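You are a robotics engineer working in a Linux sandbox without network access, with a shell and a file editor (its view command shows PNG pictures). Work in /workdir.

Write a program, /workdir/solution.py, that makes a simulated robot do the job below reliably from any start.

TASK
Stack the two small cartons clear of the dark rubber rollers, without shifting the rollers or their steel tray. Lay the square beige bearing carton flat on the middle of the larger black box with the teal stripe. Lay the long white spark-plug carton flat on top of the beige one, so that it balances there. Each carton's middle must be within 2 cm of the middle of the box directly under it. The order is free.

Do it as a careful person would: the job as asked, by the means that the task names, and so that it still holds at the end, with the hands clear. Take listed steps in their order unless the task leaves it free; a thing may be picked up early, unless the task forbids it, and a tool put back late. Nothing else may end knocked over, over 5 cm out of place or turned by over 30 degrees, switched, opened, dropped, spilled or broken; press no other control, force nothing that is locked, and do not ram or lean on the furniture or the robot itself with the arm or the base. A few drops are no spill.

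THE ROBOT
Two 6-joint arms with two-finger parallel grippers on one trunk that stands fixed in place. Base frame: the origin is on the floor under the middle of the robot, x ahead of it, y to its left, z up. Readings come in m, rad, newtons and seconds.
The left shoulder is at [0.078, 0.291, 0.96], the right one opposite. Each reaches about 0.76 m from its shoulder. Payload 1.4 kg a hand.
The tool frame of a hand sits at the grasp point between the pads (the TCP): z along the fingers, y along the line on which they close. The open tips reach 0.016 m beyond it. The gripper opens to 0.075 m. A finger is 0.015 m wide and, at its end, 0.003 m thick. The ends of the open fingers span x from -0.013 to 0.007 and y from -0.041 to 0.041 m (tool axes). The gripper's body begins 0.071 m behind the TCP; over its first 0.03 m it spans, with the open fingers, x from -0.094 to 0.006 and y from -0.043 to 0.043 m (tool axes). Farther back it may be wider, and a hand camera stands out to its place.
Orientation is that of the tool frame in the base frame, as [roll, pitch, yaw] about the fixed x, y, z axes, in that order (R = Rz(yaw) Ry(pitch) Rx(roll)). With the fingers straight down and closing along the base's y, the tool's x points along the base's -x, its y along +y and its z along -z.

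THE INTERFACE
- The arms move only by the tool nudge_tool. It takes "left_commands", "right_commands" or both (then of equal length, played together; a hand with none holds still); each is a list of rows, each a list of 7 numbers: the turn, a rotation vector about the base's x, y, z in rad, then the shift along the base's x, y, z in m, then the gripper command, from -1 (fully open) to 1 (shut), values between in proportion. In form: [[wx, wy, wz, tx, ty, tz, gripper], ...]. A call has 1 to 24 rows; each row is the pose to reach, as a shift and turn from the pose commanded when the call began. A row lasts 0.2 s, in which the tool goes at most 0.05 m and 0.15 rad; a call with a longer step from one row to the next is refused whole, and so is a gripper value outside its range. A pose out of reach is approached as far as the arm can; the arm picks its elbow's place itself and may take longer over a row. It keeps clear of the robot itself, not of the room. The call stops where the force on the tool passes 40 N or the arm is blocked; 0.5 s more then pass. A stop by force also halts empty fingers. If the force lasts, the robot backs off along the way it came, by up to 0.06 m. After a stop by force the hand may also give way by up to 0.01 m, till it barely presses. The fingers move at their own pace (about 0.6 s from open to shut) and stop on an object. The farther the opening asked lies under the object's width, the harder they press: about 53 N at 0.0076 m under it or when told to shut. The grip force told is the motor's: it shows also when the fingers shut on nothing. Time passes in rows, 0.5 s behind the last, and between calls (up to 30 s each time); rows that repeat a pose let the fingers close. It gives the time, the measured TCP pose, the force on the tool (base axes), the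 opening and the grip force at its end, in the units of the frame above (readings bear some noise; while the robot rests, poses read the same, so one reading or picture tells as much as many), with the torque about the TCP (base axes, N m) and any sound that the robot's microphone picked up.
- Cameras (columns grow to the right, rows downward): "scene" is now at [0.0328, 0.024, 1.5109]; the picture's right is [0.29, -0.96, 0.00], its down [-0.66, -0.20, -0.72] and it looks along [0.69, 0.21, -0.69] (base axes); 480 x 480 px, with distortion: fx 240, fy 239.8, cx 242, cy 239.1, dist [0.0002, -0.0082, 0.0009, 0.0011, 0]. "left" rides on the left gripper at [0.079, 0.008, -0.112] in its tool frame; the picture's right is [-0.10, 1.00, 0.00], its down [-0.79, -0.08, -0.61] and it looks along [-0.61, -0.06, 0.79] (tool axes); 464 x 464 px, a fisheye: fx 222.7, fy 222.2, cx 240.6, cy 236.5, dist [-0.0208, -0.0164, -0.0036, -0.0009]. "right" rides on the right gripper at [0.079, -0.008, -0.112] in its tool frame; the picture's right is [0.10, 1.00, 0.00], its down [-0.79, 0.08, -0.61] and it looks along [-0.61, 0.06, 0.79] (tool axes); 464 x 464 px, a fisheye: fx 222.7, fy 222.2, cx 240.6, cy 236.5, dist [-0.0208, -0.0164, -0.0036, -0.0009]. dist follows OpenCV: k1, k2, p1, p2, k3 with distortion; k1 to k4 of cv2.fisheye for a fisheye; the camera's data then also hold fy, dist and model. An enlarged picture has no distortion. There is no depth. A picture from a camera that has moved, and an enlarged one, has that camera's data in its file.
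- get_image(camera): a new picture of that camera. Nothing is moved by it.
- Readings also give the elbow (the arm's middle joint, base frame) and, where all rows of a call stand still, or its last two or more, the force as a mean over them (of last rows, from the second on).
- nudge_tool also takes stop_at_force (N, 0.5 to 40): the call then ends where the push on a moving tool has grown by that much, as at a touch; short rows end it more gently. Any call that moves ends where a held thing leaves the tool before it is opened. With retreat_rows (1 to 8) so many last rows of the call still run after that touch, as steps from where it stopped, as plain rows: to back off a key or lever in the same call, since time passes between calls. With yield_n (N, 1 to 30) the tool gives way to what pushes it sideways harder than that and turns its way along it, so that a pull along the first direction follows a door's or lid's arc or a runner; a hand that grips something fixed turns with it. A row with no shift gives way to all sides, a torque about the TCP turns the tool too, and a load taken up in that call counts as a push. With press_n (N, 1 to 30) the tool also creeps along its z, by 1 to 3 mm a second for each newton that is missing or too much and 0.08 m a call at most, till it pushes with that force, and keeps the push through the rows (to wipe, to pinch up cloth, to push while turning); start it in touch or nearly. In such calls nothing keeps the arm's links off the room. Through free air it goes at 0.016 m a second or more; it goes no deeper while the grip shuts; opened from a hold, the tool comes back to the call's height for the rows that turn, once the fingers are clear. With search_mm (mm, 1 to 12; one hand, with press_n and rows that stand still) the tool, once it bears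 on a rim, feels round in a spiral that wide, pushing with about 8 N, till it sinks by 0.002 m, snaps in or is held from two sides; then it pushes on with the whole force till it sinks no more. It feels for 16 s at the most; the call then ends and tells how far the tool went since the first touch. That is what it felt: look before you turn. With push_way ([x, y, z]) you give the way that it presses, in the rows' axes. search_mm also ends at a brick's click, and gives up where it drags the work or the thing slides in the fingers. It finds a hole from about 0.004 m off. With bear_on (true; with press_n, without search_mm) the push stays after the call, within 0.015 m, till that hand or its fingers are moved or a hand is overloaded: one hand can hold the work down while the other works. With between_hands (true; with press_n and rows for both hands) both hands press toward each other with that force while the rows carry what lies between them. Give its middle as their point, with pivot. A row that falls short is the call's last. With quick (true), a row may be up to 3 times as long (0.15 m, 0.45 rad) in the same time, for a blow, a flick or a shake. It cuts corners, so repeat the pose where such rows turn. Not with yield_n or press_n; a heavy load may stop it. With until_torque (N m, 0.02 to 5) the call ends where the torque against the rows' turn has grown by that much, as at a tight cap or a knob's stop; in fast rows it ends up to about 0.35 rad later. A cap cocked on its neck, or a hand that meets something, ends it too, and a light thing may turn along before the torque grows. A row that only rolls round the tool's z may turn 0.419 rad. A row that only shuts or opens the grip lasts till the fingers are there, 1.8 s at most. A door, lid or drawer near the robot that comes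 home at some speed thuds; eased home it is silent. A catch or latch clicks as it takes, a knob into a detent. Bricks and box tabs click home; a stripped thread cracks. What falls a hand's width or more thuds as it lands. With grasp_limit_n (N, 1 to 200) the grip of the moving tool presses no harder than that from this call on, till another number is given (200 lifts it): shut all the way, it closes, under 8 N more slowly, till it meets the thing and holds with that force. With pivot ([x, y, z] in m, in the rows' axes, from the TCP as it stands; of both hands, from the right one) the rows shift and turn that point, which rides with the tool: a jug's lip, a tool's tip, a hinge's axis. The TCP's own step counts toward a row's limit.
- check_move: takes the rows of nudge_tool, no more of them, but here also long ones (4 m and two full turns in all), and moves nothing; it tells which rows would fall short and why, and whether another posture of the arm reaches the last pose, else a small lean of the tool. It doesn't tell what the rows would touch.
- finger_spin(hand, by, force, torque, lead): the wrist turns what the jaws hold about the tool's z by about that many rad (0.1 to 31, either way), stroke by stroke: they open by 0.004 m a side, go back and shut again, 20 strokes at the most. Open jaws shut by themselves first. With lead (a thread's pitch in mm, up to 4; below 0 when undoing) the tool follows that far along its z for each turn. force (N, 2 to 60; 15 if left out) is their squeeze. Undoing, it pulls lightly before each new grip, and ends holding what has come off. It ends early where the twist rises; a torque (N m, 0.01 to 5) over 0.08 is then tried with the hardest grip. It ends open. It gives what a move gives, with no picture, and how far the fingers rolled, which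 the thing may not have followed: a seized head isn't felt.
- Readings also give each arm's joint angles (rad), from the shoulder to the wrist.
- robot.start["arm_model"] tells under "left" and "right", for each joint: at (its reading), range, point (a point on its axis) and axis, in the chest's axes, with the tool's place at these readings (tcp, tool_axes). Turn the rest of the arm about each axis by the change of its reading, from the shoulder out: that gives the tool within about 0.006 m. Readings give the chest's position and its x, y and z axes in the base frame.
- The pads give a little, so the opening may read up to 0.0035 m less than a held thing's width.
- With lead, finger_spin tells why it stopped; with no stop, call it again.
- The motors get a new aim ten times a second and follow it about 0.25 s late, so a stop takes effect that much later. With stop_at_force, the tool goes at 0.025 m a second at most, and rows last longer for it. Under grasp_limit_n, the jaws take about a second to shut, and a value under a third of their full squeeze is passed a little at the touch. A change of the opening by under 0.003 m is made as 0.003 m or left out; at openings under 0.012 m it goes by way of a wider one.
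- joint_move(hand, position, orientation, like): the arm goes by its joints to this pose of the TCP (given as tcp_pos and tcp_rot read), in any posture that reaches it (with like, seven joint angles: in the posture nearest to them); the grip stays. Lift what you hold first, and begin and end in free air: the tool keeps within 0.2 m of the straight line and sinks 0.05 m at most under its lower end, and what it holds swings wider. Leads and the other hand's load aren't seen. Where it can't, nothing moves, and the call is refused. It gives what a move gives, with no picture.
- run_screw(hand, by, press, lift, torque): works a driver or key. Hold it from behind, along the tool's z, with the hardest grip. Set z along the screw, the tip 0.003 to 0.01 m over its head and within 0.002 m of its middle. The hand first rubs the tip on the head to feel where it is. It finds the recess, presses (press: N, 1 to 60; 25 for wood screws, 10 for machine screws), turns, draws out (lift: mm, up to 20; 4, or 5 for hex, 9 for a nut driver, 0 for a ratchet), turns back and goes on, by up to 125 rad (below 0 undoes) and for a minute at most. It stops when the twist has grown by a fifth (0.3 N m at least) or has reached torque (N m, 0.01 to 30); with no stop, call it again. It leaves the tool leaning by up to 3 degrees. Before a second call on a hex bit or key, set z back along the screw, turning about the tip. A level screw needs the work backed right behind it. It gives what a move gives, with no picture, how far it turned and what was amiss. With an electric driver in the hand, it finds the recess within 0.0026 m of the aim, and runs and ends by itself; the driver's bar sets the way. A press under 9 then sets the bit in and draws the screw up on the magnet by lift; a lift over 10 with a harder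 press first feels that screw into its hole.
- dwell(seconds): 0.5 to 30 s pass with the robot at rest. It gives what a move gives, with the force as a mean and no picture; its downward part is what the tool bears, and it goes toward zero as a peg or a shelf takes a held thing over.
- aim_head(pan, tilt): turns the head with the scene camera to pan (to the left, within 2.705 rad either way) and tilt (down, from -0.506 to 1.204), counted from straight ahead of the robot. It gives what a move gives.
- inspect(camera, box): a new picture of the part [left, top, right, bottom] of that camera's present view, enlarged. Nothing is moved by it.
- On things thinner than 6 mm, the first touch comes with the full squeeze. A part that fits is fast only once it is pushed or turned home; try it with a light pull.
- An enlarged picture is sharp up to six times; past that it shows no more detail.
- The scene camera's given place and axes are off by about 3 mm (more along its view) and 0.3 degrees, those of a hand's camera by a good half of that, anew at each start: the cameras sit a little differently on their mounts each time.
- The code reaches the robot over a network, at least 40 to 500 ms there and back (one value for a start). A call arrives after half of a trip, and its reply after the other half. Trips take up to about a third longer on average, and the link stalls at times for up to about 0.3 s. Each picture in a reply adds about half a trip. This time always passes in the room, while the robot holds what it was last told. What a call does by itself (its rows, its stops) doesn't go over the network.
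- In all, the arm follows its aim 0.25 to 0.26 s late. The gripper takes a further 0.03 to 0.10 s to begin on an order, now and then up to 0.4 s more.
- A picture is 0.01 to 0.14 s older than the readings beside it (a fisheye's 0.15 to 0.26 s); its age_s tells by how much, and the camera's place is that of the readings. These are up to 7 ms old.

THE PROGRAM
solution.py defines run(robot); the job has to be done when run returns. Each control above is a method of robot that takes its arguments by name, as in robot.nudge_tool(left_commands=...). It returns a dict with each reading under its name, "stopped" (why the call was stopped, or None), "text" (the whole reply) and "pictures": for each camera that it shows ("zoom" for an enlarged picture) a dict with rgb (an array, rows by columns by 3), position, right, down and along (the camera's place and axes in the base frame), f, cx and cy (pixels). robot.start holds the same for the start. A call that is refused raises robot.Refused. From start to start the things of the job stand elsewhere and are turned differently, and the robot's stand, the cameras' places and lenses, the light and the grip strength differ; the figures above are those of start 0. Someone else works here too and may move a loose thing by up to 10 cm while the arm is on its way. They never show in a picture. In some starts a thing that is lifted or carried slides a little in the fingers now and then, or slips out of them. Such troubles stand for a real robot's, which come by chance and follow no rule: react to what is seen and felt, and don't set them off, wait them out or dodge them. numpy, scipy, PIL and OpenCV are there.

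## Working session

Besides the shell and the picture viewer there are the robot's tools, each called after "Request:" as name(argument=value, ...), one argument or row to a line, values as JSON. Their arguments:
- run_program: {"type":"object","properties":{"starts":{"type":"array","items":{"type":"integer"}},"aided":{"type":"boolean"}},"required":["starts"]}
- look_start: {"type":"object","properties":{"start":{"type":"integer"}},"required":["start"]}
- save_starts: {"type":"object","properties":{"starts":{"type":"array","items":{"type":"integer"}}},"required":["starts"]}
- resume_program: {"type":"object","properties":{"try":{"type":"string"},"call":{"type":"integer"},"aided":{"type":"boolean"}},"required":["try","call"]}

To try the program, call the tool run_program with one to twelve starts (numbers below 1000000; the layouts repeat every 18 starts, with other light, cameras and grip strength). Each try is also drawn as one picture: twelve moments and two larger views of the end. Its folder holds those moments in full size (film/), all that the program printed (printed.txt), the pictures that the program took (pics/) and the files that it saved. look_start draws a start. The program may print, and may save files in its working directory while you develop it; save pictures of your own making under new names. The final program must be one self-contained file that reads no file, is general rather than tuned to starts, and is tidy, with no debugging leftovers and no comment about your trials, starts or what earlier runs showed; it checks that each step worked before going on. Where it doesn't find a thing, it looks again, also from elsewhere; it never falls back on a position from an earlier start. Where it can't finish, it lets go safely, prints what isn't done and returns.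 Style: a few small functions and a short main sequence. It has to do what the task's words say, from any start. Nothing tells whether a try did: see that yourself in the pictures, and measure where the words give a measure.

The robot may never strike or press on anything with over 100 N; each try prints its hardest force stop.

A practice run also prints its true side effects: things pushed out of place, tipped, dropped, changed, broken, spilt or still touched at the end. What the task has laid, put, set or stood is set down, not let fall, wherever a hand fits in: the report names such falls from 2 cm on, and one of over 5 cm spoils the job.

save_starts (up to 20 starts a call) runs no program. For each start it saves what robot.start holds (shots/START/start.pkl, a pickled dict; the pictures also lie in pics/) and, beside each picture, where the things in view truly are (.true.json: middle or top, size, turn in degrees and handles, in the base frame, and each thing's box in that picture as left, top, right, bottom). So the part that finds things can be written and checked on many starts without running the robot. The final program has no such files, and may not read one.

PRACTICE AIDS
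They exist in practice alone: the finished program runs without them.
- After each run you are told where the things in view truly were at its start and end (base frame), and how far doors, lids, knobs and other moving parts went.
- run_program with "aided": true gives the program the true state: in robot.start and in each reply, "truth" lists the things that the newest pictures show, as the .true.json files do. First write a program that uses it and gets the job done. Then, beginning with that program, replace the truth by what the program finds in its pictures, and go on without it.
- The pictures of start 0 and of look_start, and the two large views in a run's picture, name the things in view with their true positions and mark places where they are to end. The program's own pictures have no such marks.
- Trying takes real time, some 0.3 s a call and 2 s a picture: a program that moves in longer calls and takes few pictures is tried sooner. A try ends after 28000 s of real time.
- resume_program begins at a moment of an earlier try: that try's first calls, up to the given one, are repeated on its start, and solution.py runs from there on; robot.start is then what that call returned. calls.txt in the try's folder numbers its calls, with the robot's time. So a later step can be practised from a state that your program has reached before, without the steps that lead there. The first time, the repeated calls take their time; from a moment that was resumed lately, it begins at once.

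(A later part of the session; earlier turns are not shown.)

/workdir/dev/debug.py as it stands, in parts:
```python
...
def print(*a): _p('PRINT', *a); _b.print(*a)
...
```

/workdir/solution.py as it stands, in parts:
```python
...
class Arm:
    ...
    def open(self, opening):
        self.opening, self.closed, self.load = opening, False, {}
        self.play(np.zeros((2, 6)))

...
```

Request:
run_program(
  starts=[81000,81001,81002,81003,81004,81005,81006,81007,81008,81009,81018,81036],
)

```text
start 81000: the program ran to its end; ended at 191 s after 107 calls; force stops 0; side effects: none; picture: runs/030_start81000/film.png
truly, at the start (base frame, m): bearing box middle [0.643, -0.022, 0.842], turned 0.0 degrees; brake shoe box middle [0.585, 0.178, 0.82], turned -124.0 degrees; spark plug box middle [0.537, -0.04, 0.85], turned 0.0 degrees; blast air valve middle [0.338, 0.43, 0.935], turned to -0.0 degrees (shut 0.0, open 90.0); handlebar grip middle [0.57, -0.077, 0.819], turned 0.0 degrees; handlebar grip middle [0.57, -0.04, 0.819], turned 0.0 degrees; steel parts tray middle [0.57, -0.04, 0.812], turned 0.0 degrees; handlebar grip middle [0.57, -0.003, 0.819], turned 0.0 degrees; filter press door middle [0.724, 0.087, 0.934], turned to 0.0 degrees (shut 0.0, open 110.0)
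truly, at the end (base frame, m): bearing box middle [0.586, 0.178, 0.85], turned -7.0 degrees; brake shoe box middle [0.585, 0.178, 0.82], turned -124.0 degrees; spark plug box middle [0.587, 0.179, 0.874], turned -10.0 degrees
truly, parts that move: blast air valve turns from 0 (shut) to 90 (open) degrees: -0 at the start, -0 to -0 on the way, -0 at the end; filter press door turns from 0 (shut) to 110 (open) degrees: 0 at the start, 0 to 0 on the way, 0 at the end; filter press key slides from 0 (shut) to 4 (open) mm: -0 at the start, -0 to -0 on the way, -0 at the end; filter press ram slides from 0 (shut) to 155 (open) mm: 0 at the start, 0 to 0 on the way, 0 at the end; waste oil bucket handle turns from 93 (shut) to -93 (open) degrees: 93 at the start, 93 to 93 on the way, 93 at the end
Both cartons are stacked on the black box.

start 81001: the program ran to its end; ended at 146 s after 107 calls; force stops 0; side effects: none; picture: runs/030_start81001/film.png
truly, at the start (base frame, m): bearing box middle [0.643, 0.028, 0.842], turned 0.0 degrees; brake shoe box middle [0.616, 0.183, 0.82], turned -116.0 degrees; spark plug box middle [0.537, 0.01, 0.85], turned 0.0 degrees; blast air valve middle [0.338, 0.48, 0.935], turned to -0.0 degrees (shut 0.0, open 90.0); handlebar grip middle [0.57, 0.047, 0.819], turned 0.0 degrees; handlebar grip middle [0.57, -0.027, 0.819], turned 0.0 degrees; handlebar grip middle [0.57, 0.01, 0.819], turned 0.0 degrees; steel parts tray middle [0.57, 0.01, 0.812], turned 0.0 degrees; filter press door middle [0.724, 0.137, 0.934], turned to 0.0 degrees (shut 0.0, open 110.0); filter press key middle [0.726, 0.14, 1.13], slid to -0.0 (shut 0.0, open 0.004)
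truly, at the end (base frame, m): bearing box middle [0.622, 0.183, 0.85], turned -8.0 degrees; brake shoe box middle [0.616, 0.183, 0.82], turned -116.0 degrees; spark plug box middle [0.618, 0.185, 0.874], turned -8.0 degrees; blast air valve middle [0.338, 0.48, 0.935], turned to -0.0 degrees (shut 0.0, open 90.0)
truly, parts that move: blast air valve turns from 0 (shut) to 90 (open) degrees: -0 at the start, -0 to -0 on the way, -0 at the end; filter press door turns from 0 (shut) to 110 (open) degrees: 0 at the start, 0 to 0 on the way, 0 at the end; filter press key slides from 0 (shut) to 4 (open) mm: -0 at the start, -0 to -0 on the way, -0 at the end; filter press ram slides from 0 (shut) to 155 (open) mm: 0 at the start, 0 to 0 on the way, 0 at the end; waste oil bucket handle turns from 93 (shut) to -93 (open) degrees: 93 at the start, 93 to 93 on the way, 93 at the end
Both cartons are stacked on the black box.

start 81002: the program ran to its end; ended at 180 s after 114 calls; force stops 0; side effects: none; picture: runs/030_start81002/film.png
truly, at the start (base frame, m): bearing box middle [0.643, -0.072, 0.842], turned 0.0 degrees; brake shoe box middle [0.596, 0.163, 0.82], turned 75.0 degrees; spark plug box middle [0.537, -0.09, 0.85], turned 0.0 degrees; blast air valve middle [0.338, 0.38, 0.935], turned to -0.0 degrees (shut 0.0, open 90.0); handlebar grip middle [0.57, -0.127, 0.819], turned 0.0 degrees; handlebar grip middle [0.57, -0.09, 0.819], turned 0.0 degrees; steel parts tray middle [0.57, -0.09, 0.812], turned 0.0 degrees; handlebar grip middle [0.57, -0.053, 0.819], turned 0.0 degrees; filter press door middle [0.724, 0.037, 0.934], turned to 0.0 degrees (shut 0.0, open 110.0); filter press key middle [0.726, 0.04, 1.13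], slid to -0.0 (shut 0.0, open 0.004)
truly, at the end (base frame, m): bearing box middle [0.593, 0.162, 0.85], turned 41.0 degrees; brake shoe box middle [0.596, 0.163, 0.82], turned 75.0 degrees; spark plug box middle [0.591, 0.165, 0.874], turned 1.0 degrees; handlebar grip middle [0.57, -0.127, 0.819], turned 0.0 degrees
truly, parts that move: blast air valve turns from 0 (shut) to 90 (open) degrees: -0 at the start, -0 to -0 on the way, -0 at the end; filter press door turns from 0 (shut) to 110 (open) degrees: 0 at the start, 0 to 0 on the way, 0 at the end; filter press key slides from 0 (shut) to 4 (open) mm: -0 at the start, -0 to -0 on the way, -0 at the end; filter press ram slides from 0 (shut) to 155 (open) mm: 0 at the start, 0 to 0 on the way, 0 at the end; waste oil bucket handle turns from 93 (shut) to -93 (open) degrees: 93 at the start, 93 to 93 on the way, 93 at the end
Both cartons are stacked on the black box.

start 81003: the program ran to its end; ended at 227 s after 146 calls; force stops 0; side effects: none; picture: runs/030_start81003/film.png
truly, at the start (base frame, m): bearing box middle [0.693, -0.072, 0.842], turned 0.0 degrees; brake shoe box middle [0.583, 0.162, 0.82], turned 91.0 degrees; spark plug box middle [0.587, -0.09, 0.85], turned 0.0 degrees; blast air valve middle [0.388, 0.38, 0.935], turned to -0.0 degrees (shut 0.0, open 90.0); handlebar grip middle [0.62, -0.053, 0.819], turned 0.0 degrees; handlebar grip middle [0.62, -0.09, 0.819], turned 0.0 degrees; steel parts tray middle [0.62, -0.09, 0.812], turned 0.0 degrees; handlebar grip middle [0.62, -0.127, 0.819], turned 0.0 degrees
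truly, at the end (base frame, m): bearing box middle [0.581, 0.16, 0.85], turned 28.0 degrees; brake shoe box middle [0.583, 0.162, 0.82], turned 91.0 degrees; spark plug box middle [0.58, 0.165, 0.874], turned -8.0 degrees; blast air valve middle [0.388, 0.38, 0.935], turned to -0.0 degrees (shut 0.0, open 90.0)
truly, parts that move: blast air valve turns from 0 (shut) to 90 (open) degrees: -0 at the start, -0 to -0 on the way, -0 at the end; filter press door turns from 0 (shut) to 110 (open) degrees: 0 at the start, 0 to 0 on the way, 0 at the end; filter press key slides from 0 (shut) to 4 (open) mm: -0 at the start, -0 to -0 on the way, -0 at the end; filter press ram slides from 0 (shut) to 155 (open) mm: 0 at the start, 0 to 0 on the way, 0 at the end; waste oil bucket handle turns from 93 (shut) to -93 (open) degrees: 93 at the start, 93 to 93 on the way, 93 at the end
Both cartons are stacked on the black box.

start 81004: the program ran to its end; ended at 167 s after 105 calls; force stops 0; side effects: none; picture: runs/030_start81004/film.png
truly, at the start (base frame, m): bearing box middle [0.643, -0.022, 0.842], turned 0.0 degrees; brake shoe box middle [0.583, 0.169, 0.82], turned 71.0 degrees; spark plug box middle [0.537, -0.04, 0.85], turned 0.0 degrees; blast air valve middle [0.338, 0.43, 0.935], turned to -0.0 degrees (shut 0.0, open 90.0); handlebar grip middle [0.57, -0.003, 0.819], turned 0.0 degrees; handlebar grip middle [0.57, -0.04, 0.819], turned 0.0 degrees; steel parts tray middle [0.57, -0.04, 0.812], turned 0.0 degrees; handlebar grip middle [0.57, -0.077, 0.819], turned 0.0 degrees; filter press door middle [0.724, 0.087, 0.934], turned to 0.0 degrees (shut 0.0, open 110.0); filter press key middle [0.726, 0.09, 1.13],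 slid to -0.0 (shut 0.0, open 0.004)
truly, at the end (base frame, m): bearing box middle [0.591, 0.171, 0.85], turned -9.0 degrees; brake shoe box middle [0.583, 0.169, 0.82], turned 71.0 degrees; spark plug box middle [0.59, 0.173, 0.874], turned -10.0 degrees
truly, parts that move: blast air valve turns from 0 (shut) to 90 (open) degrees: -0 at the start, -0 to -0 on the way, -0 at the end; filter press door turns from 0 (shut) to 110 (open) degrees: 0 at the start, 0 to 0 on the way, 0 at the end; filter press key slides from 0 (shut) to 4 (open) mm: -0 at the start, -0 to -0 on the way, -0 at the end; filter press ram slides from 0 (shut) to 155 (open) mm: 0 at the start, 0 to 0 on the way, 0 at the end; waste oil bucket handle turns from 93 (shut) to -93 (open) degrees: 93 at the start, 93 to 93 on the way, 93 at the end
Both cartons are stacked on the black box.

start 81005: the program ran to its end; ended at 156 s after 105 calls; force stops 0; side effects: none; picture: runs/030_start81005/film.png
truly, at the start (base frame, m): bearing box middle [0.643, -0.022, 0.842], turned 0.0 degrees; brake shoe box middle [0.658, 0.155, 0.82], turned 85.0 degrees; spark plug box middle [0.537, -0.04, 0.85], turned 0.0 degrees; blast air valve middle [0.338, 0.43, 0.935], turned to -0.0 degrees (shut 0.0, open 90.0); handlebar grip middle [0.57, -0.077, 0.819], turned 0.0 degrees; handlebar grip middle [0.57, -0.04, 0.819], turned 0.0 degrees; steel parts tray middle [0.57, -0.04, 0.812], turned 0.0 degrees; handlebar grip middle [0.57, -0.003, 0.819], turned 0.0 degrees; filter press door middle [0.724, 0.087, 0.934], turned to 0.0 degrees (shut 0.0, open 110.0); filter press key middle [0.726, 0.09, 1.13], slid to -0.0 (shut 0.0, open 0.004)
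truly, at the end (base frame, m): bearing box middle [0.658, 0.159, 0.85], turned -11.0 degrees; brake shoe box middle [0.658, 0.155, 0.82], turned 85.0 degrees; spark plug box middle [0.652, 0.16, 0.874], turned -10.0 degrees; blast air valve middle [0.338, 0.43, 0.935], turned to -0.0 degrees (shut 0.0, open 90.0)
truly, parts that move: blast air valve turns from 0 (shut) to 90 (open) degrees: -0 at the start, -0 to -0 on the way, -0 at the end; filter press door turns from 0 (shut) to 110 (open) degrees: 0 at the start, 0 to 0 on the way, 0 at the end; filter press key slides from 0 (shut) to 4 (open) mm: -0 at the start, -0 to -0 on the way, -0 at the end; filter press ram slides from 0 (shut) to 155 (open) mm: 0 at the start, 0 to 0 on the way, 0 at the end; waste oil bucket handle turns from 93 (shut) to -93 (open) degrees: 93 at the start, 93 to 93 on the way, 93 at the end
Both cartons are stacked on the black box.

start 81006: the program ran to its end; ended at 316 s after 176 calls; force stops 1, the hardest at 40 N; side effects: none; picture: runs/030_start81006/film.png
truly, at the start (base frame, m): bearing box middle [0.693, -0.072, 0.842], turned 0.0 degrees; brake shoe box middle [0.626, 0.066, 0.82], turned -91.0 degrees; spark plug box middle [0.587, -0.09, 0.85], turned 0.0 degrees; blast air valve middle [0.388, 0.38, 0.935], turned to -0.0 degrees (shut 0.0, open 90.0); handlebar grip middle [0.62, -0.127, 0.819], turned 0.0 degrees; handlebar grip middle [0.62, -0.09, 0.819], turned 0.0 degrees; steel parts tray middle [0.62, -0.09, 0.812], turned 0.0 degrees; handlebar grip middle [0.62, -0.053, 0.819], turned 0.0 degrees
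truly, at the end (base frame, m): bearing box middle [0.622, 0.067, 0.85], turned 11.0 degrees; brake shoe box middle [0.626, 0.066, 0.82], turned -91.0 degrees; spark plug box middle [0.619, 0.067, 0.874], turned 30.0 degrees; blast air valve middle [0.388, 0.38, 0.935], turned to -0.0 degrees (shut 0.0, open 90.0)
truly, parts that move: blast air valve turns from 0 (shut) to 90 (open) degrees: -0 at the start, -0 to -0 on the way, -0 at the end; filter press door turns from 0 (shut) to 110 (open) degrees: 0 at the start, 0 to 0 on the way, 0 at the end; filter press key slides from 0 (shut) to 4 (open) mm: -0 at the start, -0 to -0 on the way, -0 at the end; filter press ram slides from 0 (shut) to 155 (open) mm: 0 at the start, 0 to 0 on the way, 0 at the end; waste oil bucket handle turns from 93 (shut) to -93 (open) degrees: 93 at the start, 93 to 93 on the way, 93 at the end
Looking again: the right arm was stopped in row 3 (right hand): the force on the tool passed its limit at 40 N (the readings are from after the stop); the commanded pose is now the measured one.
Both cartons are stacked on the black box.

start 81007: the program ran to its end; ended at 153 s after 101 calls; force stops 0; side effects: none; picture: runs/030_start81007/film.png
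truly, at the start (base frame, m): bearing box middle [0.643, -0.022, 0.842], turned 0.0 degrees; brake shoe box middle [0.563, 0.175, 0.82], turned -134.0 degrees; spark plug box middle [0.537, -0.04, 0.85], turned 0.0 degrees; handlebar grip middle [0.57, -0.077, 0.819], turned 0.0 degrees; blast air valve middle [0.338, 0.43, 0.935], turned to -0.0 degrees (shut 0.0, open 90.0); handlebar grip middle [0.57, -0.04, 0.819], turned 0.0 degrees; steel parts tray middle [0.57, -0.04, 0.812], turned 0.0 degrees; handlebar grip middle [0.57, -0.003, 0.819], turned 0.0 degrees; filter press door middle [0.724, 0.087, 0.934], turned to 0.0 degrees (shut 0.0, open 110.0); filter press key middle [0.726, 0.09, 1.13], slid to -0.0 (shut 0.0, open 0.004)
truly, at the end (base frame, m): bearing box middle [0.566, 0.175, 0.85], turned -10.0 degrees; brake shoe box middle [0.563, 0.175, 0.82], turned -134.0 degrees; spark plug box middle [0.568, 0.173, 0.874], turned -9.0 degrees; blast air valve middle [0.338, 0.43, 0.935], turned to -0.0 degrees (shut 0.0, open 90.0)
truly, parts that move: blast air valve turns from 0 (shut) to 90 (open) degrees: -0 at the start, -0 to -0 on the way, -0 at the end; filter press door turns from 0 (shut) to 110 (open) degrees: 0 at the start, 0 to 0 on the way, 0 at the end; filter press key slides from 0 (shut) to 4 (open) mm: -0 at the start, -0 to -0 on the way, -0 at the end; filter press ram slides from 0 (shut) to 155 (open) mm: 0 at the start, 0 to 0 on the way, 0 at the end; waste oil bucket handle turns from 93 (shut) to -93 (open) degrees: 93 at the start, 93 to 93 on the way, 93 at the end
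Both cartons are stacked on the black box.

start 81008: the program ran to its end; ended at 148 s after 101 calls; force stops 0; side effects: none; picture: runs/030_start81008/film.png
truly, at the start (base frame, m): bearing box middle [0.643, -0.022, 0.842], turned 0.0 degrees; brake shoe box middle [0.528, 0.124, 0.82], turned -15.0 degrees; spark plug box middle [0.537, -0.04, 0.85], turned 0.0 degrees; blast air valve middle [0.338, 0.43, 0.935], turned to -0.0 degrees (shut 0.0, open 90.0); handlebar grip middle [0.57, -0.077, 0.819], turned 0.0 degrees; handlebar grip middle [0.57, -0.04, 0.819], turned 0.0 degrees; steel parts tray middle [0.57, -0.04, 0.812], turned 0.0 degrees; handlebar grip middle [0.57, -0.003, 0.819], turned 0.0 degrees; filter press door middle [0.724, 0.087, 0.934], turned to 0.0 degrees (shut 0.0, open 110.0)
truly, at the end (base frame, m): bearing box middle [0.527, 0.123, 0.85], turned -21.0 degrees; brake shoe box middle [0.528, 0.124, 0.82], turned -15.0 degrees; spark plug box middle [0.528, 0.124, 0.874], turned -19.0 degrees
truly, parts that move: blast air valve turns from 0 (shut) to 90 (open) degrees: -0 at the start, -0 to -0 on the way, -0 at the end; filter press door turns from 0 (shut) to 110 (open) degrees: 0 at the start, 0 to 0 on the way, 0 at the end; filter press key slides from 0 (shut) to 4 (open) mm: -0 at the start, -0 to -0 on the way, -0 at the end; filter press ram slides from 0 (shut) to 155 (open) mm: 0 at the start, 0 to 0 on the way, 0 at the end; waste oil bucket handle turns from 93 (shut) to -93 (open) degrees: 93 at the start, 93 to 93 on the way, 93 at the end
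Both cartons are stacked on the black box.

start 81009: the program ran to its end; ended at 152 s after 107 calls; force stops 0; side effects: none; picture: runs/030_start81009/film.png
truly, at the start (base frame, m): bearing box middle [0.643, -0.072, 0.842], turned 0.0 degrees; brake shoe box middle [0.636, 0.122, 0.82], turned -171.0 degrees; spark plug box middle [0.537, -0.09, 0.85], turned 0.0 degrees; blast air valve middle [0.338, 0.38, 0.935], turned to -0.0 degrees (shut 0.0, open 90.0); handlebar grip middle [0.57, -0.127, 0.819], turned 0.0 degrees; handlebar grip middle [0.57, -0.09, 0.819], turned 0.0 degrees; handlebar grip middle [0.57, -0.053, 0.819], turned 0.0 degrees; steel parts tray middle [0.57, -0.09, 0.812], turned 0.0 degrees; filter press door middle [0.724, 0.037, 0.934], turned to 0.0 degrees (shut 0.0, open 110.0)
truly, at the end (base frame, m): bearing box middle [0.632, 0.121, 0.85], turned 29.0 degrees; brake shoe box middle [0.636, 0.122, 0.82], turned -171.0 degrees; spark plug box middle [0.631, 0.12, 0.874], turned -11.0 degrees; handlebar grip middle [0.57, -0.127, 0.819], turned 0.0 degrees
truly, parts that move: blast air valve turns from 0 (shut) to 90 (open) degrees: -0 at the start, -0 to -0 on the way, -0 at the end; filter press door turns from 0 (shut) to 110 (open) degrees: 0 at the start, 0 to 0 on the way, 0 at the end; filter press key slides from 0 (shut) to 4 (open) mm: -0 at the start, -0 to -0 on the way, -0 at the end; filter press ram slides from 0 (shut) to 155 (open) mm: 0 at the start, 0 to 0 on the way, 0 at the end; waste oil bucket handle turns from 93 (shut) to -93 (open) degrees: 93 at the start, 93 to 93 on the way, 93 at the end
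Both cartons are stacked on the black box.

start 81018: the program ran to its end; ended at 165 s after 105 calls; force stops 0; side effects: none; picture: runs/030_start81018/film.png
truly, at the start (base frame, m): bearing box middle [0.643, -0.022, 0.842], turned 0.0 degrees; brake shoe box middle [0.585, 0.178, 0.82], turned -124.0 degrees; spark plug box middle [0.537, -0.04, 0.85], turned 0.0 degrees; blast air valve middle [0.338, 0.43, 0.935], turned to -0.0 degrees (shut 0.0, open 90.0); handlebar grip middle [0.57, -0.077, 0.819], turned 0.0 degrees; handlebar grip middle [0.57, -0.04, 0.819], turned 0.0 degrees; handlebar grip middle [0.57, -0.003, 0.819], turned 0.0 degrees; steel parts tray middle [0.57, -0.04, 0.812], turned 0.0 degrees; filter press door middle [0.724, 0.087, 0.934], turned to 0.0 degrees (shut 0.0, open 110.0)
truly, at the end (base frame, m): bearing box middle [0.586, 0.178, 0.85], turned 10.0 degrees; brake shoe box middle [0.585, 0.178, 0.82], turned -124.0 degrees; spark plug box middle [0.588, 0.179, 0.874], turned -10.0 degrees
truly, parts that move: blast air valve turns from 0 (shut) to 90 (open) degrees: -0 at the start, -0 to -0 on the way, -0 at the end; filter press door turns from 0 (shut) to 110 (open) degrees: 0 at the start, 0 to 0 on the way, 0 at the end; filter press key slides from 0 (shut) to 4 (open) mm: -0 at the start, -0 to -0 on the way, -0 at the end; filter press ram slides from 0 (shut) to 155 (open) mm: 0 at the start, 0 to 0 on the way, 0 at the end; waste oil bucket handle turns from 93 (shut) to -93 (open) degrees: 93 at the start, 93 to 93 on the way, 93 at the end
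Both cartons are stacked on the black box.

start 81036: the program ran to its end; ended at 186 s after 106 calls; force stops 0; side effects: none; picture: runs/030_start81036/film.png
truly, at the start (base frame, m): bearing box middle [0.643, -0.022, 0.842], turned 0.0 degrees; brake shoe box middle [0.585, 0.178, 0.82], turned -124.0 degrees; spark plug box middle [0.537, -0.04, 0.85], turned 0.0 degrees; blast air valve middle [0.338, 0.43, 0.935], turned to -0.0 degrees (shut 0.0, open 90.0); handlebar grip middle [0.57, -0.077, 0.819], turned 0.0 degrees; handlebar grip middle [0.57, -0.04, 0.819], turned 0.0 degrees; steel parts tray middle [0.57, -0.04, 0.812], turned 0.0 degrees; handlebar grip middle [0.57, -0.003, 0.819], turned 0.0 degrees; filter press door middle [0.724, 0.087, 0.934], turned to 0.0 degrees (shut 0.0, open 110.0)
truly, at the end (base frame, m): bearing box middle [0.583, 0.181, 0.85], turned 0.0 degrees; brake shoe box middle [0.585, 0.178, 0.82], turned -124.0 degrees; spark plug box middle [0.585, 0.183, 0.874], turned -9.0 degrees
truly, parts that move: blast air valve turns from 0 (shut) to 90 (open) degrees: -0 at the start, -0 to -0 on the way, -0 at the end; filter press door turns from 0 (shut) to 110 (open) degrees: 0 at the start, 0 to 0 on the way, 0 at the end; filter press key slides from 0 (shut) to 4 (open) mm: -0 at the start, -0 to -0 on the way, -0 at the end; filter press ram slides from 0 (shut) to 155 (open) mm: 0 at the start, 0 to 0 on the way, 0 at the end; waste oil bucket handle turns from 93 (shut) to -93 (open) degrees: 93 at the start, 93 to 93 on the way, 93 at the end
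Both cartons are stacked on the black box.
```

```bash
cd /workdir/dev; grep -n ' open(' ../solution.py; python3 shiftcheck.py ../runs/030_start*; d=../runs/030_start81006; ls $d/pics/*.png | xargs -n1 basename | tr '\n' ' '; echo; ls $d/film | tr '\n' ' '; echo; grep -v 'nudge_tool$' $d/calls.txt | tr '\n' ';' | cut -c1-1800; python3 - <<'EOF'
import glob,json,numpy as np
np.set_printoptions(precision=0,suppress=True)
for f in sorted(glob.glob('/workdir/runs/030_start81006/pics/*.json')):
    if ('left' in f or 'right' in f) and '/000' not in f:
        c=json.load(open(f)); s=1 if 'left' in f else -1
        A=np.array([c[k] for k in('right','down','along')]).T
        a=np.array([[-.10*s,1,0],[-.79,-.08*s,-.61],[-.61,-.06*s,.79]]).T; u,_,v=np.linalg.svd(a); R=A@(u@v).T
        print(f[-14:-5],(np.array(c['position'])-R@(.079,.008*s,-.112))*1000,'tl %.0f hd %.0f'%(np.degrees(np.arccos(-R[2,2])),np.degrees(np.arctan2(-R[0,1],R[1,1]))))
    elif 'zoom' in f: print(f[-13:-5])
EOF
```

```text
698:    def open(self, opening):
81000 left 3.6mm(0.91) right 5.4mm(0.87) tray 8.3mm(0.67)
81001 left 0.5mm(0.91) right 0.0mm(0.99) tray 0.0mm(0.99)
81002 left 0.0mm(0.93) right 0.0mm(0.96) tray 0.0mm(0.98)
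81003 left 0.0mm(0.99) right 1.0mm(0.65) tray 0.0mm(1.00)
81004 left 0.0mm(0.98) right 0.0mm(0.94) tray 0.0mm(0.99)
81005 left 0.0mm(0.91) right 0.0mm(0.94) tray 0.0mm(0.95)
81006 left 0.5mm(0.90) right 0.0mm(0.97) tray 0.0mm(0.99)
81007 left 0.0mm(0.94) right 0.0mm(0.98) tray 0.0mm(0.99)
81008 left 0.0mm(0.90) right 0.0mm(0.96) tray 0.0mm(0.97)
81009 left 0.0mm(0.96) right 0.0mm(0.87) tray 0.0mm(0.99)
81018 left 0.0mm(0.96) right 0.0mm(0.98) tray 0.0mm(0.99)
81036 left 0.0mm(0.96) right 0.0mm(0.98) tray 0.0mm(0.99)
000_left.png 000_right.png 000_scene.png 007_scene.png 008_zoom.png 013_right.png 020_right.png 027_right.png 032_right.png 042_scene.png 043_zoom.png 048_left.png 057_right.png 066_left.png 075_right.png 084_right.png 097_right.png 103_right.png 111_right.png 117_right.png 120_right.png 123_right.png 129_right.png 140_scene.png 141_zoom.png 145_left.png 153_right.png 162_right.png 167_right.png 172_right.png 178_right.png 183_right.png 186_right.png 189_right.png 195_right.png 205_scene.png 206_zoom.png 
00_0s.png 01_17s.png 02_39s.png 03_65s.png 04_85s.png 05_114s.png 06_142s.png 07_168s.png 08_201s.png 09_251s.png 10_296s.png 11_316s.png 
5 9.2 s aim_head;6 9.4 s get_image;7 10.5 s inspect;11 21.5 s get_image;17 29.8 s get_image;23 36.5 s get_image;27 40.9 s get_image;34 56.3 s aim_head;35 56.5 s get_image;36 57.9 s inspect;40 68.5 s get_image;47 82.2 s get_image;54 104.5 s get_image;61 117.8 s get_image;68 138.9 s get_image;79 153.5 s get_image;84 159.2 s get_image;91 171.9 s get_image;96 178.2 s get_image;99 182.4 s get_image;102 186.6 s get_image;107 192.9 s get_image;116 209.3 s aim_head;117 209.5 s get_image;118 210.6 s inspect;122 220.0 s get_image;129 233.1 s get_image;136 254.8 s get_image;141 261.6 s get_image;145 265.9 s get_image;151 277.9 s get_image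;155 283.5 s get_image;158 287.9 s get_image;161 292.2 s get_image;166 298.5 s get_image;174 314.1 s aim_head;175 314.3 s get_image;176 315.4 s inspect;
008_zoom
013_right [616. -63. 969.] tl 55 hd -11
020_right [661. -57. 913.] tl 53 hd -12
027_right [671. -64. 866.] tl 51 hd -11
032_right [676. -60. 888.] tl 53 hd -11
043_zoom
/048_left [510.  28. 966.] tl 29 hd -14
057_right [ 559. -122.  976.] tl 31 hd 12
/066_left [471.  -8. 963.] tl 28 hd -17
075_right [ 521. -126.  967.] tl 31 hd 13
084_right [617. -65. 972.] tl 55 hd -11
097_right [664. -55. 910.] tl 54 hd -11
103_right [672. -62. 867.] tl 52 hd -11
111_right [661. -62. 908.] tl 52 hd -11
117_right [652.  -9. 905.] tl 58 hd -5
120_right [620.  26. 908.] tl 64 hd 2
123_right [599.  68. 903.] tl 69 hd 10
129_right [593.  69. 883.] tl 69 hd 5
141_zoom
/145_left [470. -12. 963.] tl 28 hd -17
153_right [ 523. -118.  976.] tl 30 hd 11
162_right [550. -88. 973.] tl 57 hd -0
167_right [558. -83. 925.] tl 55 hd -0
172_right [568. -87. 895.] tl 55 hd -1
178_right [565. -90. 896.] tl 53 hd -0
183_right [578. -35. 922.] tl 55 hd 10
186_right [590.  13. 934.] tl 57 hd 20
189_right [601.  64. 946.] tl 57 hd 30
195_right [606.  68. 911.] tl 57 hd 30
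206_zoom
```

View /workdir/runs/030_start81006/film.png

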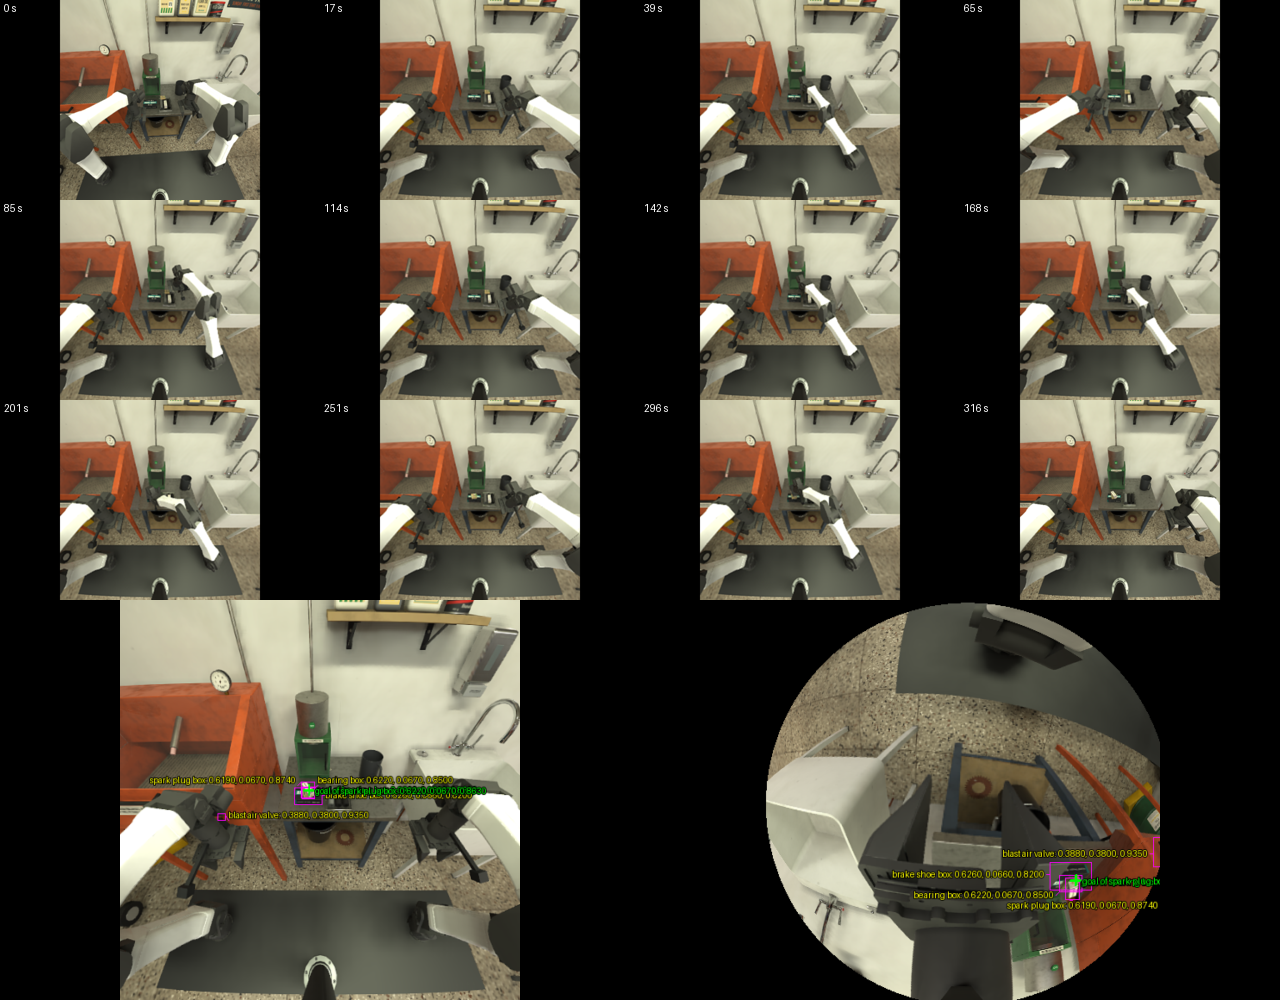

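```bash
cd /workdir; ls; ls runs | tail -5; ls runs/030_start81000 runs/030_start81000/pics; wc -l solution.py
```

```text
dev
pics
runs
shots
solution.py
start0
030_start81007
030_start81008
030_start81009
030_start81018
030_start81036
runs/030_start81000:
calls.txt
film
film.png
pics
printed.txt
solution.py

runs/030_start81000/pics:
000_left.json
000_left.png
000_right.json
000_right.png
000_scene.json
000_scene.png
005_scene.json
005_scene.png
006_zoom.json
006_zoom.png
011_left.json
011_left.png
017_left.json
017_left.png
023_left.json
023_left.png
032_left.json
032_left.png
037_left.json
037_left.png
041_left.json
041_left.png
045_left.json
045_left.png
048_left.json
048_left.png
055_left.json
055_left.png
068_scene.json
068_scene.png
069_zoom.json
069_zoom.png
074_left.json
074_left.png
081_left.json
081_left.png
087_left.json
087_left.png
095_left.json
095_left.png
098_left.json
098_left.png
102_left.json
102_left.png
106_left.json
106_left.png
110_left.json
110_left.png
114_left.json
114_left.png
119_left.json
119_left.png
130_scene.json
130_scene.png
131_zoom.json
131_zoom.png
955 solution.py
```

```bash
cd /workdir; cat dev/p3_plan.py
```

```text
# ---------------------------------------------------------------- planning

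SHOULDER = {"left": (0.06, 0.3, 0.96), "right": (0.06, -0.3, 0.96)}
UPPER_ARM, FOREARM = 0.264, 0.252
WRIST = (-0.044, 0, -0.166)  # in the tool frame
# Balls (x, y, z, radius) in the tool frame that fill a finger (y from its pad) and the rest of the hand.
FINGER = np.array([(x, r, z, r) for z, r, back in (
    (0.014, 0.002, -0.008), (0.005, 0.003, -0.012), (-0.005, 0.004, -0.018), (-0.015, 0.005, -0.025),
    (-0.027, 0.007, -0.035), (-0.04, 0.009, -0.05), (-0.06, 0.012, -0.08)) for x in (0.007 - r, back)])
HAND = np.array([(x, y, -0.085, 0.024) for x in (-0.015, -0.072) for y in (-0.025, 0.025)] + [
    (0.05, 0, -0.125, 0.012), (-0.044, 0, -0.13, 0.035), (-0.044, 0, -0.18, 0.045), (-0.11, 0, -0.17, 0.035)])
CAMERA = {"left": (0.088, 0.008, -0.124, 0.016), "right": (0.088, -0.008, -0.124, 0.016)}
WIDEST = 0.075
OPENING = {"beige": WIDEST, "white": 0.056}
TIP_DEPTH = 0.0055  # how far the fingertips reach down past a carton's middle
# Grasps to choose from: the pads' yaw and roll against the carton's sides and the fingers' tilt (degrees),
# the shift along the carton, how much shallower than TIP_DEPTH, and the share of the usual gap beside it.
PLAIN = ((0, -6, 6, -11, 11), (0,), range(0, 76, 3), (0, -0.007), (0,), (1,))
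CRAMPED = ((0, -10, 10), range(-45, 46, 15), range(-12, 97, 6), 0.014 * np.arange(-2, 3), (0, 0.006), (0.7, 0.5, 0.3))
ON_EDGE = ((0,), (-105, -90, -75, 75, 90, 105), range(0, 76, 3), (0, -0.01), (0.012, 0.018), (1, 0.7, 0.5))
CHOICES = (PLAIN, CRAMPED, ON_EDGE)

# place is the tool's pose; held is the carton's pose in the tool frame once the pads have squared it up.
Grasp = namedtuple("Grasp", "cost place opening held")
Plan = namedtuple("Plan", "arm name grasp base spot landing")


def tool(place, heading, tilt):
    """Tool pose with level pads, its fingers leaning from straight down by tilt toward the heading."""
    return pose(place, (0, 0, heading)) @ pose(turn=(0, np.pi - tilt, 0))


def raised(tools, height):
    """Tool pose(s) on the way up from a grasp, along the pads: higher and a little nearer to the robot."""
    back = unit(np.cross((0, 0, 1), tools[..., :3, 1]))
    return pose(height * (0.35 * back + np.cross(tools[..., :3, 1], back))) @ tools


def posture(arm, tools):
    """For each tool pose: the reach left over, the wrist's sideways bend and roll, and points along the forearm."""
    tools, up = tools @ inv(arm.error), np.array([0, 0, 1])
    centre = apply(tools, np.array([WRIST]))[:, 0] - SHOULDER[arm.side]
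    out = unit(centre * (1, 1, 0))
    across = np.cross(up, out)
    bend = (tools[:, :3, 2] * across).sum(1).clip(-1, 1)
    link = unit(tools[:, :3, 2] - bend[:, None] * across)
    roll = np.arccos((np.cross(across, link) * tools[:, :3, 0]).sum(1).clip(-1, 1))
    wrist = centre - 0.074 * link - 0.02 * out
    span = norm(wrist, axis=1)
    fold = np.arccos(((UPPER_ARM ** 2 + span ** 2 - FOREARM ** 2) / (2 * UPPER_ARM * span)).clip(-1, 1))
    rise = (np.arcsin(wrist[:, 2] / span) + fold)[:, None]
    elbow = UPPER_ARM * (np.cos(rise) * out + np.sin(rise) * up)
    forearm = np.linspace(elbow, wrist, 6, axis=1) + (0.02 * out + SHOULDER[arm.side])[:, None]
    return UPPER_ARM + FOREARM - span, abs(np.arcsin(bend)), roll, forearm


def room(arm, tools, opening, obstacles):
    """For each tool pose, the gap that the fingers keep from the solids, and that of the rest of the arm."""
    finger = FINGER + np.outer(opening, (0, 0.5, 0, 0))[:, None]
    fingers, hand = np.hstack([finger, finger * (1, -1, 1, 1)]), np.vstack([HAND, CAMERA[arm.side]])
    gaps = [(distance(apply(tools, balls[..., :3]), obstacles) - balls[..., 3]).min(1) for balls in (fingers, hand)]
    return gaps[0], np.minimum(gaps[1], distance(posture(arm, tools)[3], obstacles).min(1) - 0.04)


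def strain(arm, tools, opening, obstacles, care):
    """How awkward it is to come down to each tool pose; infinite where the margins (times care) are not kept."""
    spare, bend, roll, _ = posture(arm, tools)
    opening = np.broadcast_to(opening, spare.shape)
    cost = ramp(spare, 0.03, 0.005) + 0.6 * bend ** 2 + 0.3 * roll ** 2
    cost[(spare < 0.003 + 0.004 * care) | (bend > 1.2) | (roll > 1.85) | (abs(tools[:, 2, 1]) > 0.9)] = np.inf
    for height in (0, 0.03, 0.07):
        left = np.isfinite(cost)
        if left.any():
            fingers, rest = room(arm, raised(tools[left], height), opening[left], obstacles)
            tight = (fingers < 0.002 * care - 0.001) | (rest < 0.004 + 0.006 * care)
            cost[left] += np.where(tight, np.inf, ramp(fingers, 0.004, 0) + 2 * ramp(rest, 0.03, 0.005) ** 2)
    return cost


def grasps(arm, world, name, choices, care=1):
    """The Grasps by which an arm can take a carton by two sides, best first."""
    half, sides = SIZE[name] / 2, range(0, 360, 90 if name == "beige" else 180)
    side, yaw, roll, tilt, along, shallow, share = np.array(list(product(sides, *choices))).T
    sin, cos = np.sin(tilt * DEG), np.cos(tilt * DEG)
    square = pose(np.c_[along - 0.007 * sin, 0 * sin, 0.016 * cos + 0.007 * sin + shallow - TIP_DEPTH],
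                  np.outer(np.pi - tilt * DEG, (0, 1, 0)))
    tools = world[name] @ pose(turn=np.outer(side + yaw, (0, 0, DEG))) @ pose(turn=np.outer(roll, (DEG, 0, 0))) @ square
    across = 2 * (half[1] * abs(np.cos(roll * DEG)) + half[2] * abs(np.sin(roll * DEG)))
    opening = np.minimum(across + share * (OPENING[name] - 2 * half[1]), WIDEST)
    cost = (yaw / 10) ** 2 + abs(roll) / 20 + ((tilt - 35) / 50) ** 2
    cost += 50 * abs(along) + 120 * shallow + 3 * (1 - share)
    squared = 90 * np.round(roll / 90)
    firm = (abs(along) < half[0] - 0.012) & (shallow < half[1] - 0.007)
    firm &= (abs(roll - squared) <= 15) | (shallow == 0) & (name == "white")
    cost[~firm] = np.inf
    cost[firm] += strain(arm, tools[firm], opening[firm], solids(world, [name]), care)
    held = inv(pose(turn=np.outer(squared, (DEG, 0, 0))) @ square)
    return [Grasp(cost[i], tools[i], opening[i], held[i]) for i in np.argsort(cost) if np.isfinite(cost[i])]


def landings(name, held, spot):
    """Tool poses that set a held carton on a spot, flat or one edge first, with the cost of that lean."""
    askew = np.clip(np.arctan2(-held[1, 2], held[1, 1]), -60 * DEG, 60 * DEG)  # any steeper, it might stay on edge
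    rolls = np.linspace(0, askew, 4) if abs(askew) > 8 * DEG else [0]
    turn, tip, roll = np.array(list(product(np.arange(0, 360, 10) * DEG, np.arange(-10, 11, 5) * DEG, rolls))).T
    flat = pose(spot + (0, 0, SIZE[name][2] / 2), np.outer(turn, (0, 0, 1)))
    cartons = flat @ pose(turn=np.outer(tip, (0, 1, 0))) @ pose(turn=np.outer(roll, (1, 0, 0)))
    points = apply(cartons, skin(name))
    cartons[:, :3, 3] += (apply(flat, skin(name)) - points)[range(len(flat)), points[..., 2].argmin(1)]
    return cartons @ inv(held), 1.2 * (tip / (10 * DEG)) ** 2 + 3 * abs(roll)


def best_landing(arm, world, name, held, spot, care, near=None):
    """The best way to set a held carton on a spot, as (cost, tool pose); near: a pose to keep to if it can."""
    tools, cost = landings(name, held, spot)
    if near is not None:
        cost = cost + 7 * norm((tools - near)[:, :3, :3], axis=(1, 2))
    cost = cost + strain(arm, tools, OPENING[name], solids(world, [name]), care)
    return cost.min(), tools[cost.argmin()]


def best_transfer(arms, world, name, base, spot, choices, care=1):
    """The best Plan to bring a carton to a spot in one go; None if there is none."""
    best, limit = None, np.inf
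    for arm in arms:
        tried = []
        for grasp in grasps(arm, world, name, choices, care):
            if grasp.cost < limit and len(tried) < 40 and not any(np.allclose(grasp.held, held) for held in tried):
                tried.append(grasp.held)
                cost, landing = best_landing(arm, world, name, grasp.held, spot, care)
                if grasp.cost + cost < limit:
                    best, limit = Plan(arm, name, grasp, base, spot, landing), grasp.cost + cost
    return best


def free_spots(world, name):
    """Places on the table with room for a carton, those that suit both arms first."""
    radius = norm(SIZE[name][:2]) / 2
    ranges = (np.arange(radius + 0.01 - half, half - radius, 0.02) for half in SIZE["table"][:2] / 2)
    spots = top_of(world, "table") + np.array(list(product(*ranges, [0])))
    gaps = distance(spots + (0, 0, 0.01), solids(world, [name, "table"])) - radius
    farthest = np.max([norm((spots - shoulder)[:, :2], axis=1) for shoulder in SHOULDER.values()], 0)
    return [spots[i] for i in np.argsort(farthest - 2 * gaps.clip(0, 0.04)) if gaps[i] > 0.015]


def set_aside(arms, world, name, goal, choices):
    """A Plan that brings a carton to a place on the table from which it can go on to its goal; or None."""
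    able = [arm for arm in arms if grasps(arm, world, name, choices)]
    for spot in free_spots(world, name)[:40]:
        plan = best_transfer(able, world, name, "table", spot, choices)
        if plan:
            after = levelled(plan.landing @ plan.grasp.held, spot + (0, 0, SIZE[name][2] / 2))
            if best_transfer(arms, {**world, name: after}, name, BASE[name], goal, PLAIN):
                return plan
    return None


def white_in_the_way(arms, world):
    """Whether the white carton lies on the beige one or on the black box, or keeps the hands from the beige one."""
    gaps = [norm((world["white"] - world[other])[:2, 3]) for other in ("beige", "black")]
    if world["white"][2, 3] > TABLE_TOP + 0.03 and (gaps[0] < 0.05 or gaps[1] < 0.09):
        return True
    cleared = {name: place for name, place in world.items() if name != "white"}
    for choices, things in product(CHOICES, (world, cleared)):
        if any(grasps(arm, things, "beige", choices) for arm in arms):
            return things is cleared
    return False


def next_step(arms, world):
    """The Plan for what is to be moved next."""
    based = rests_on(world, "beige")
    name = "white" if based or white_in_the_way(arms, world) else "beige"
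    direct = based or name == "beige"
    goal = top_of(world, BASE[name]) if direct else top_of(world, "black") + (0, 0, SIZE["beige"][2])
    for choices in CHOICES:
        plan = direct and best_transfer(arms, world, name, BASE[name], goal, choices)
        plan = plan or set_aside(arms, world, name, goal, choices)
        if plan:
            return plan
    raise Trouble(f"no hand can get at the {name} carton")
```

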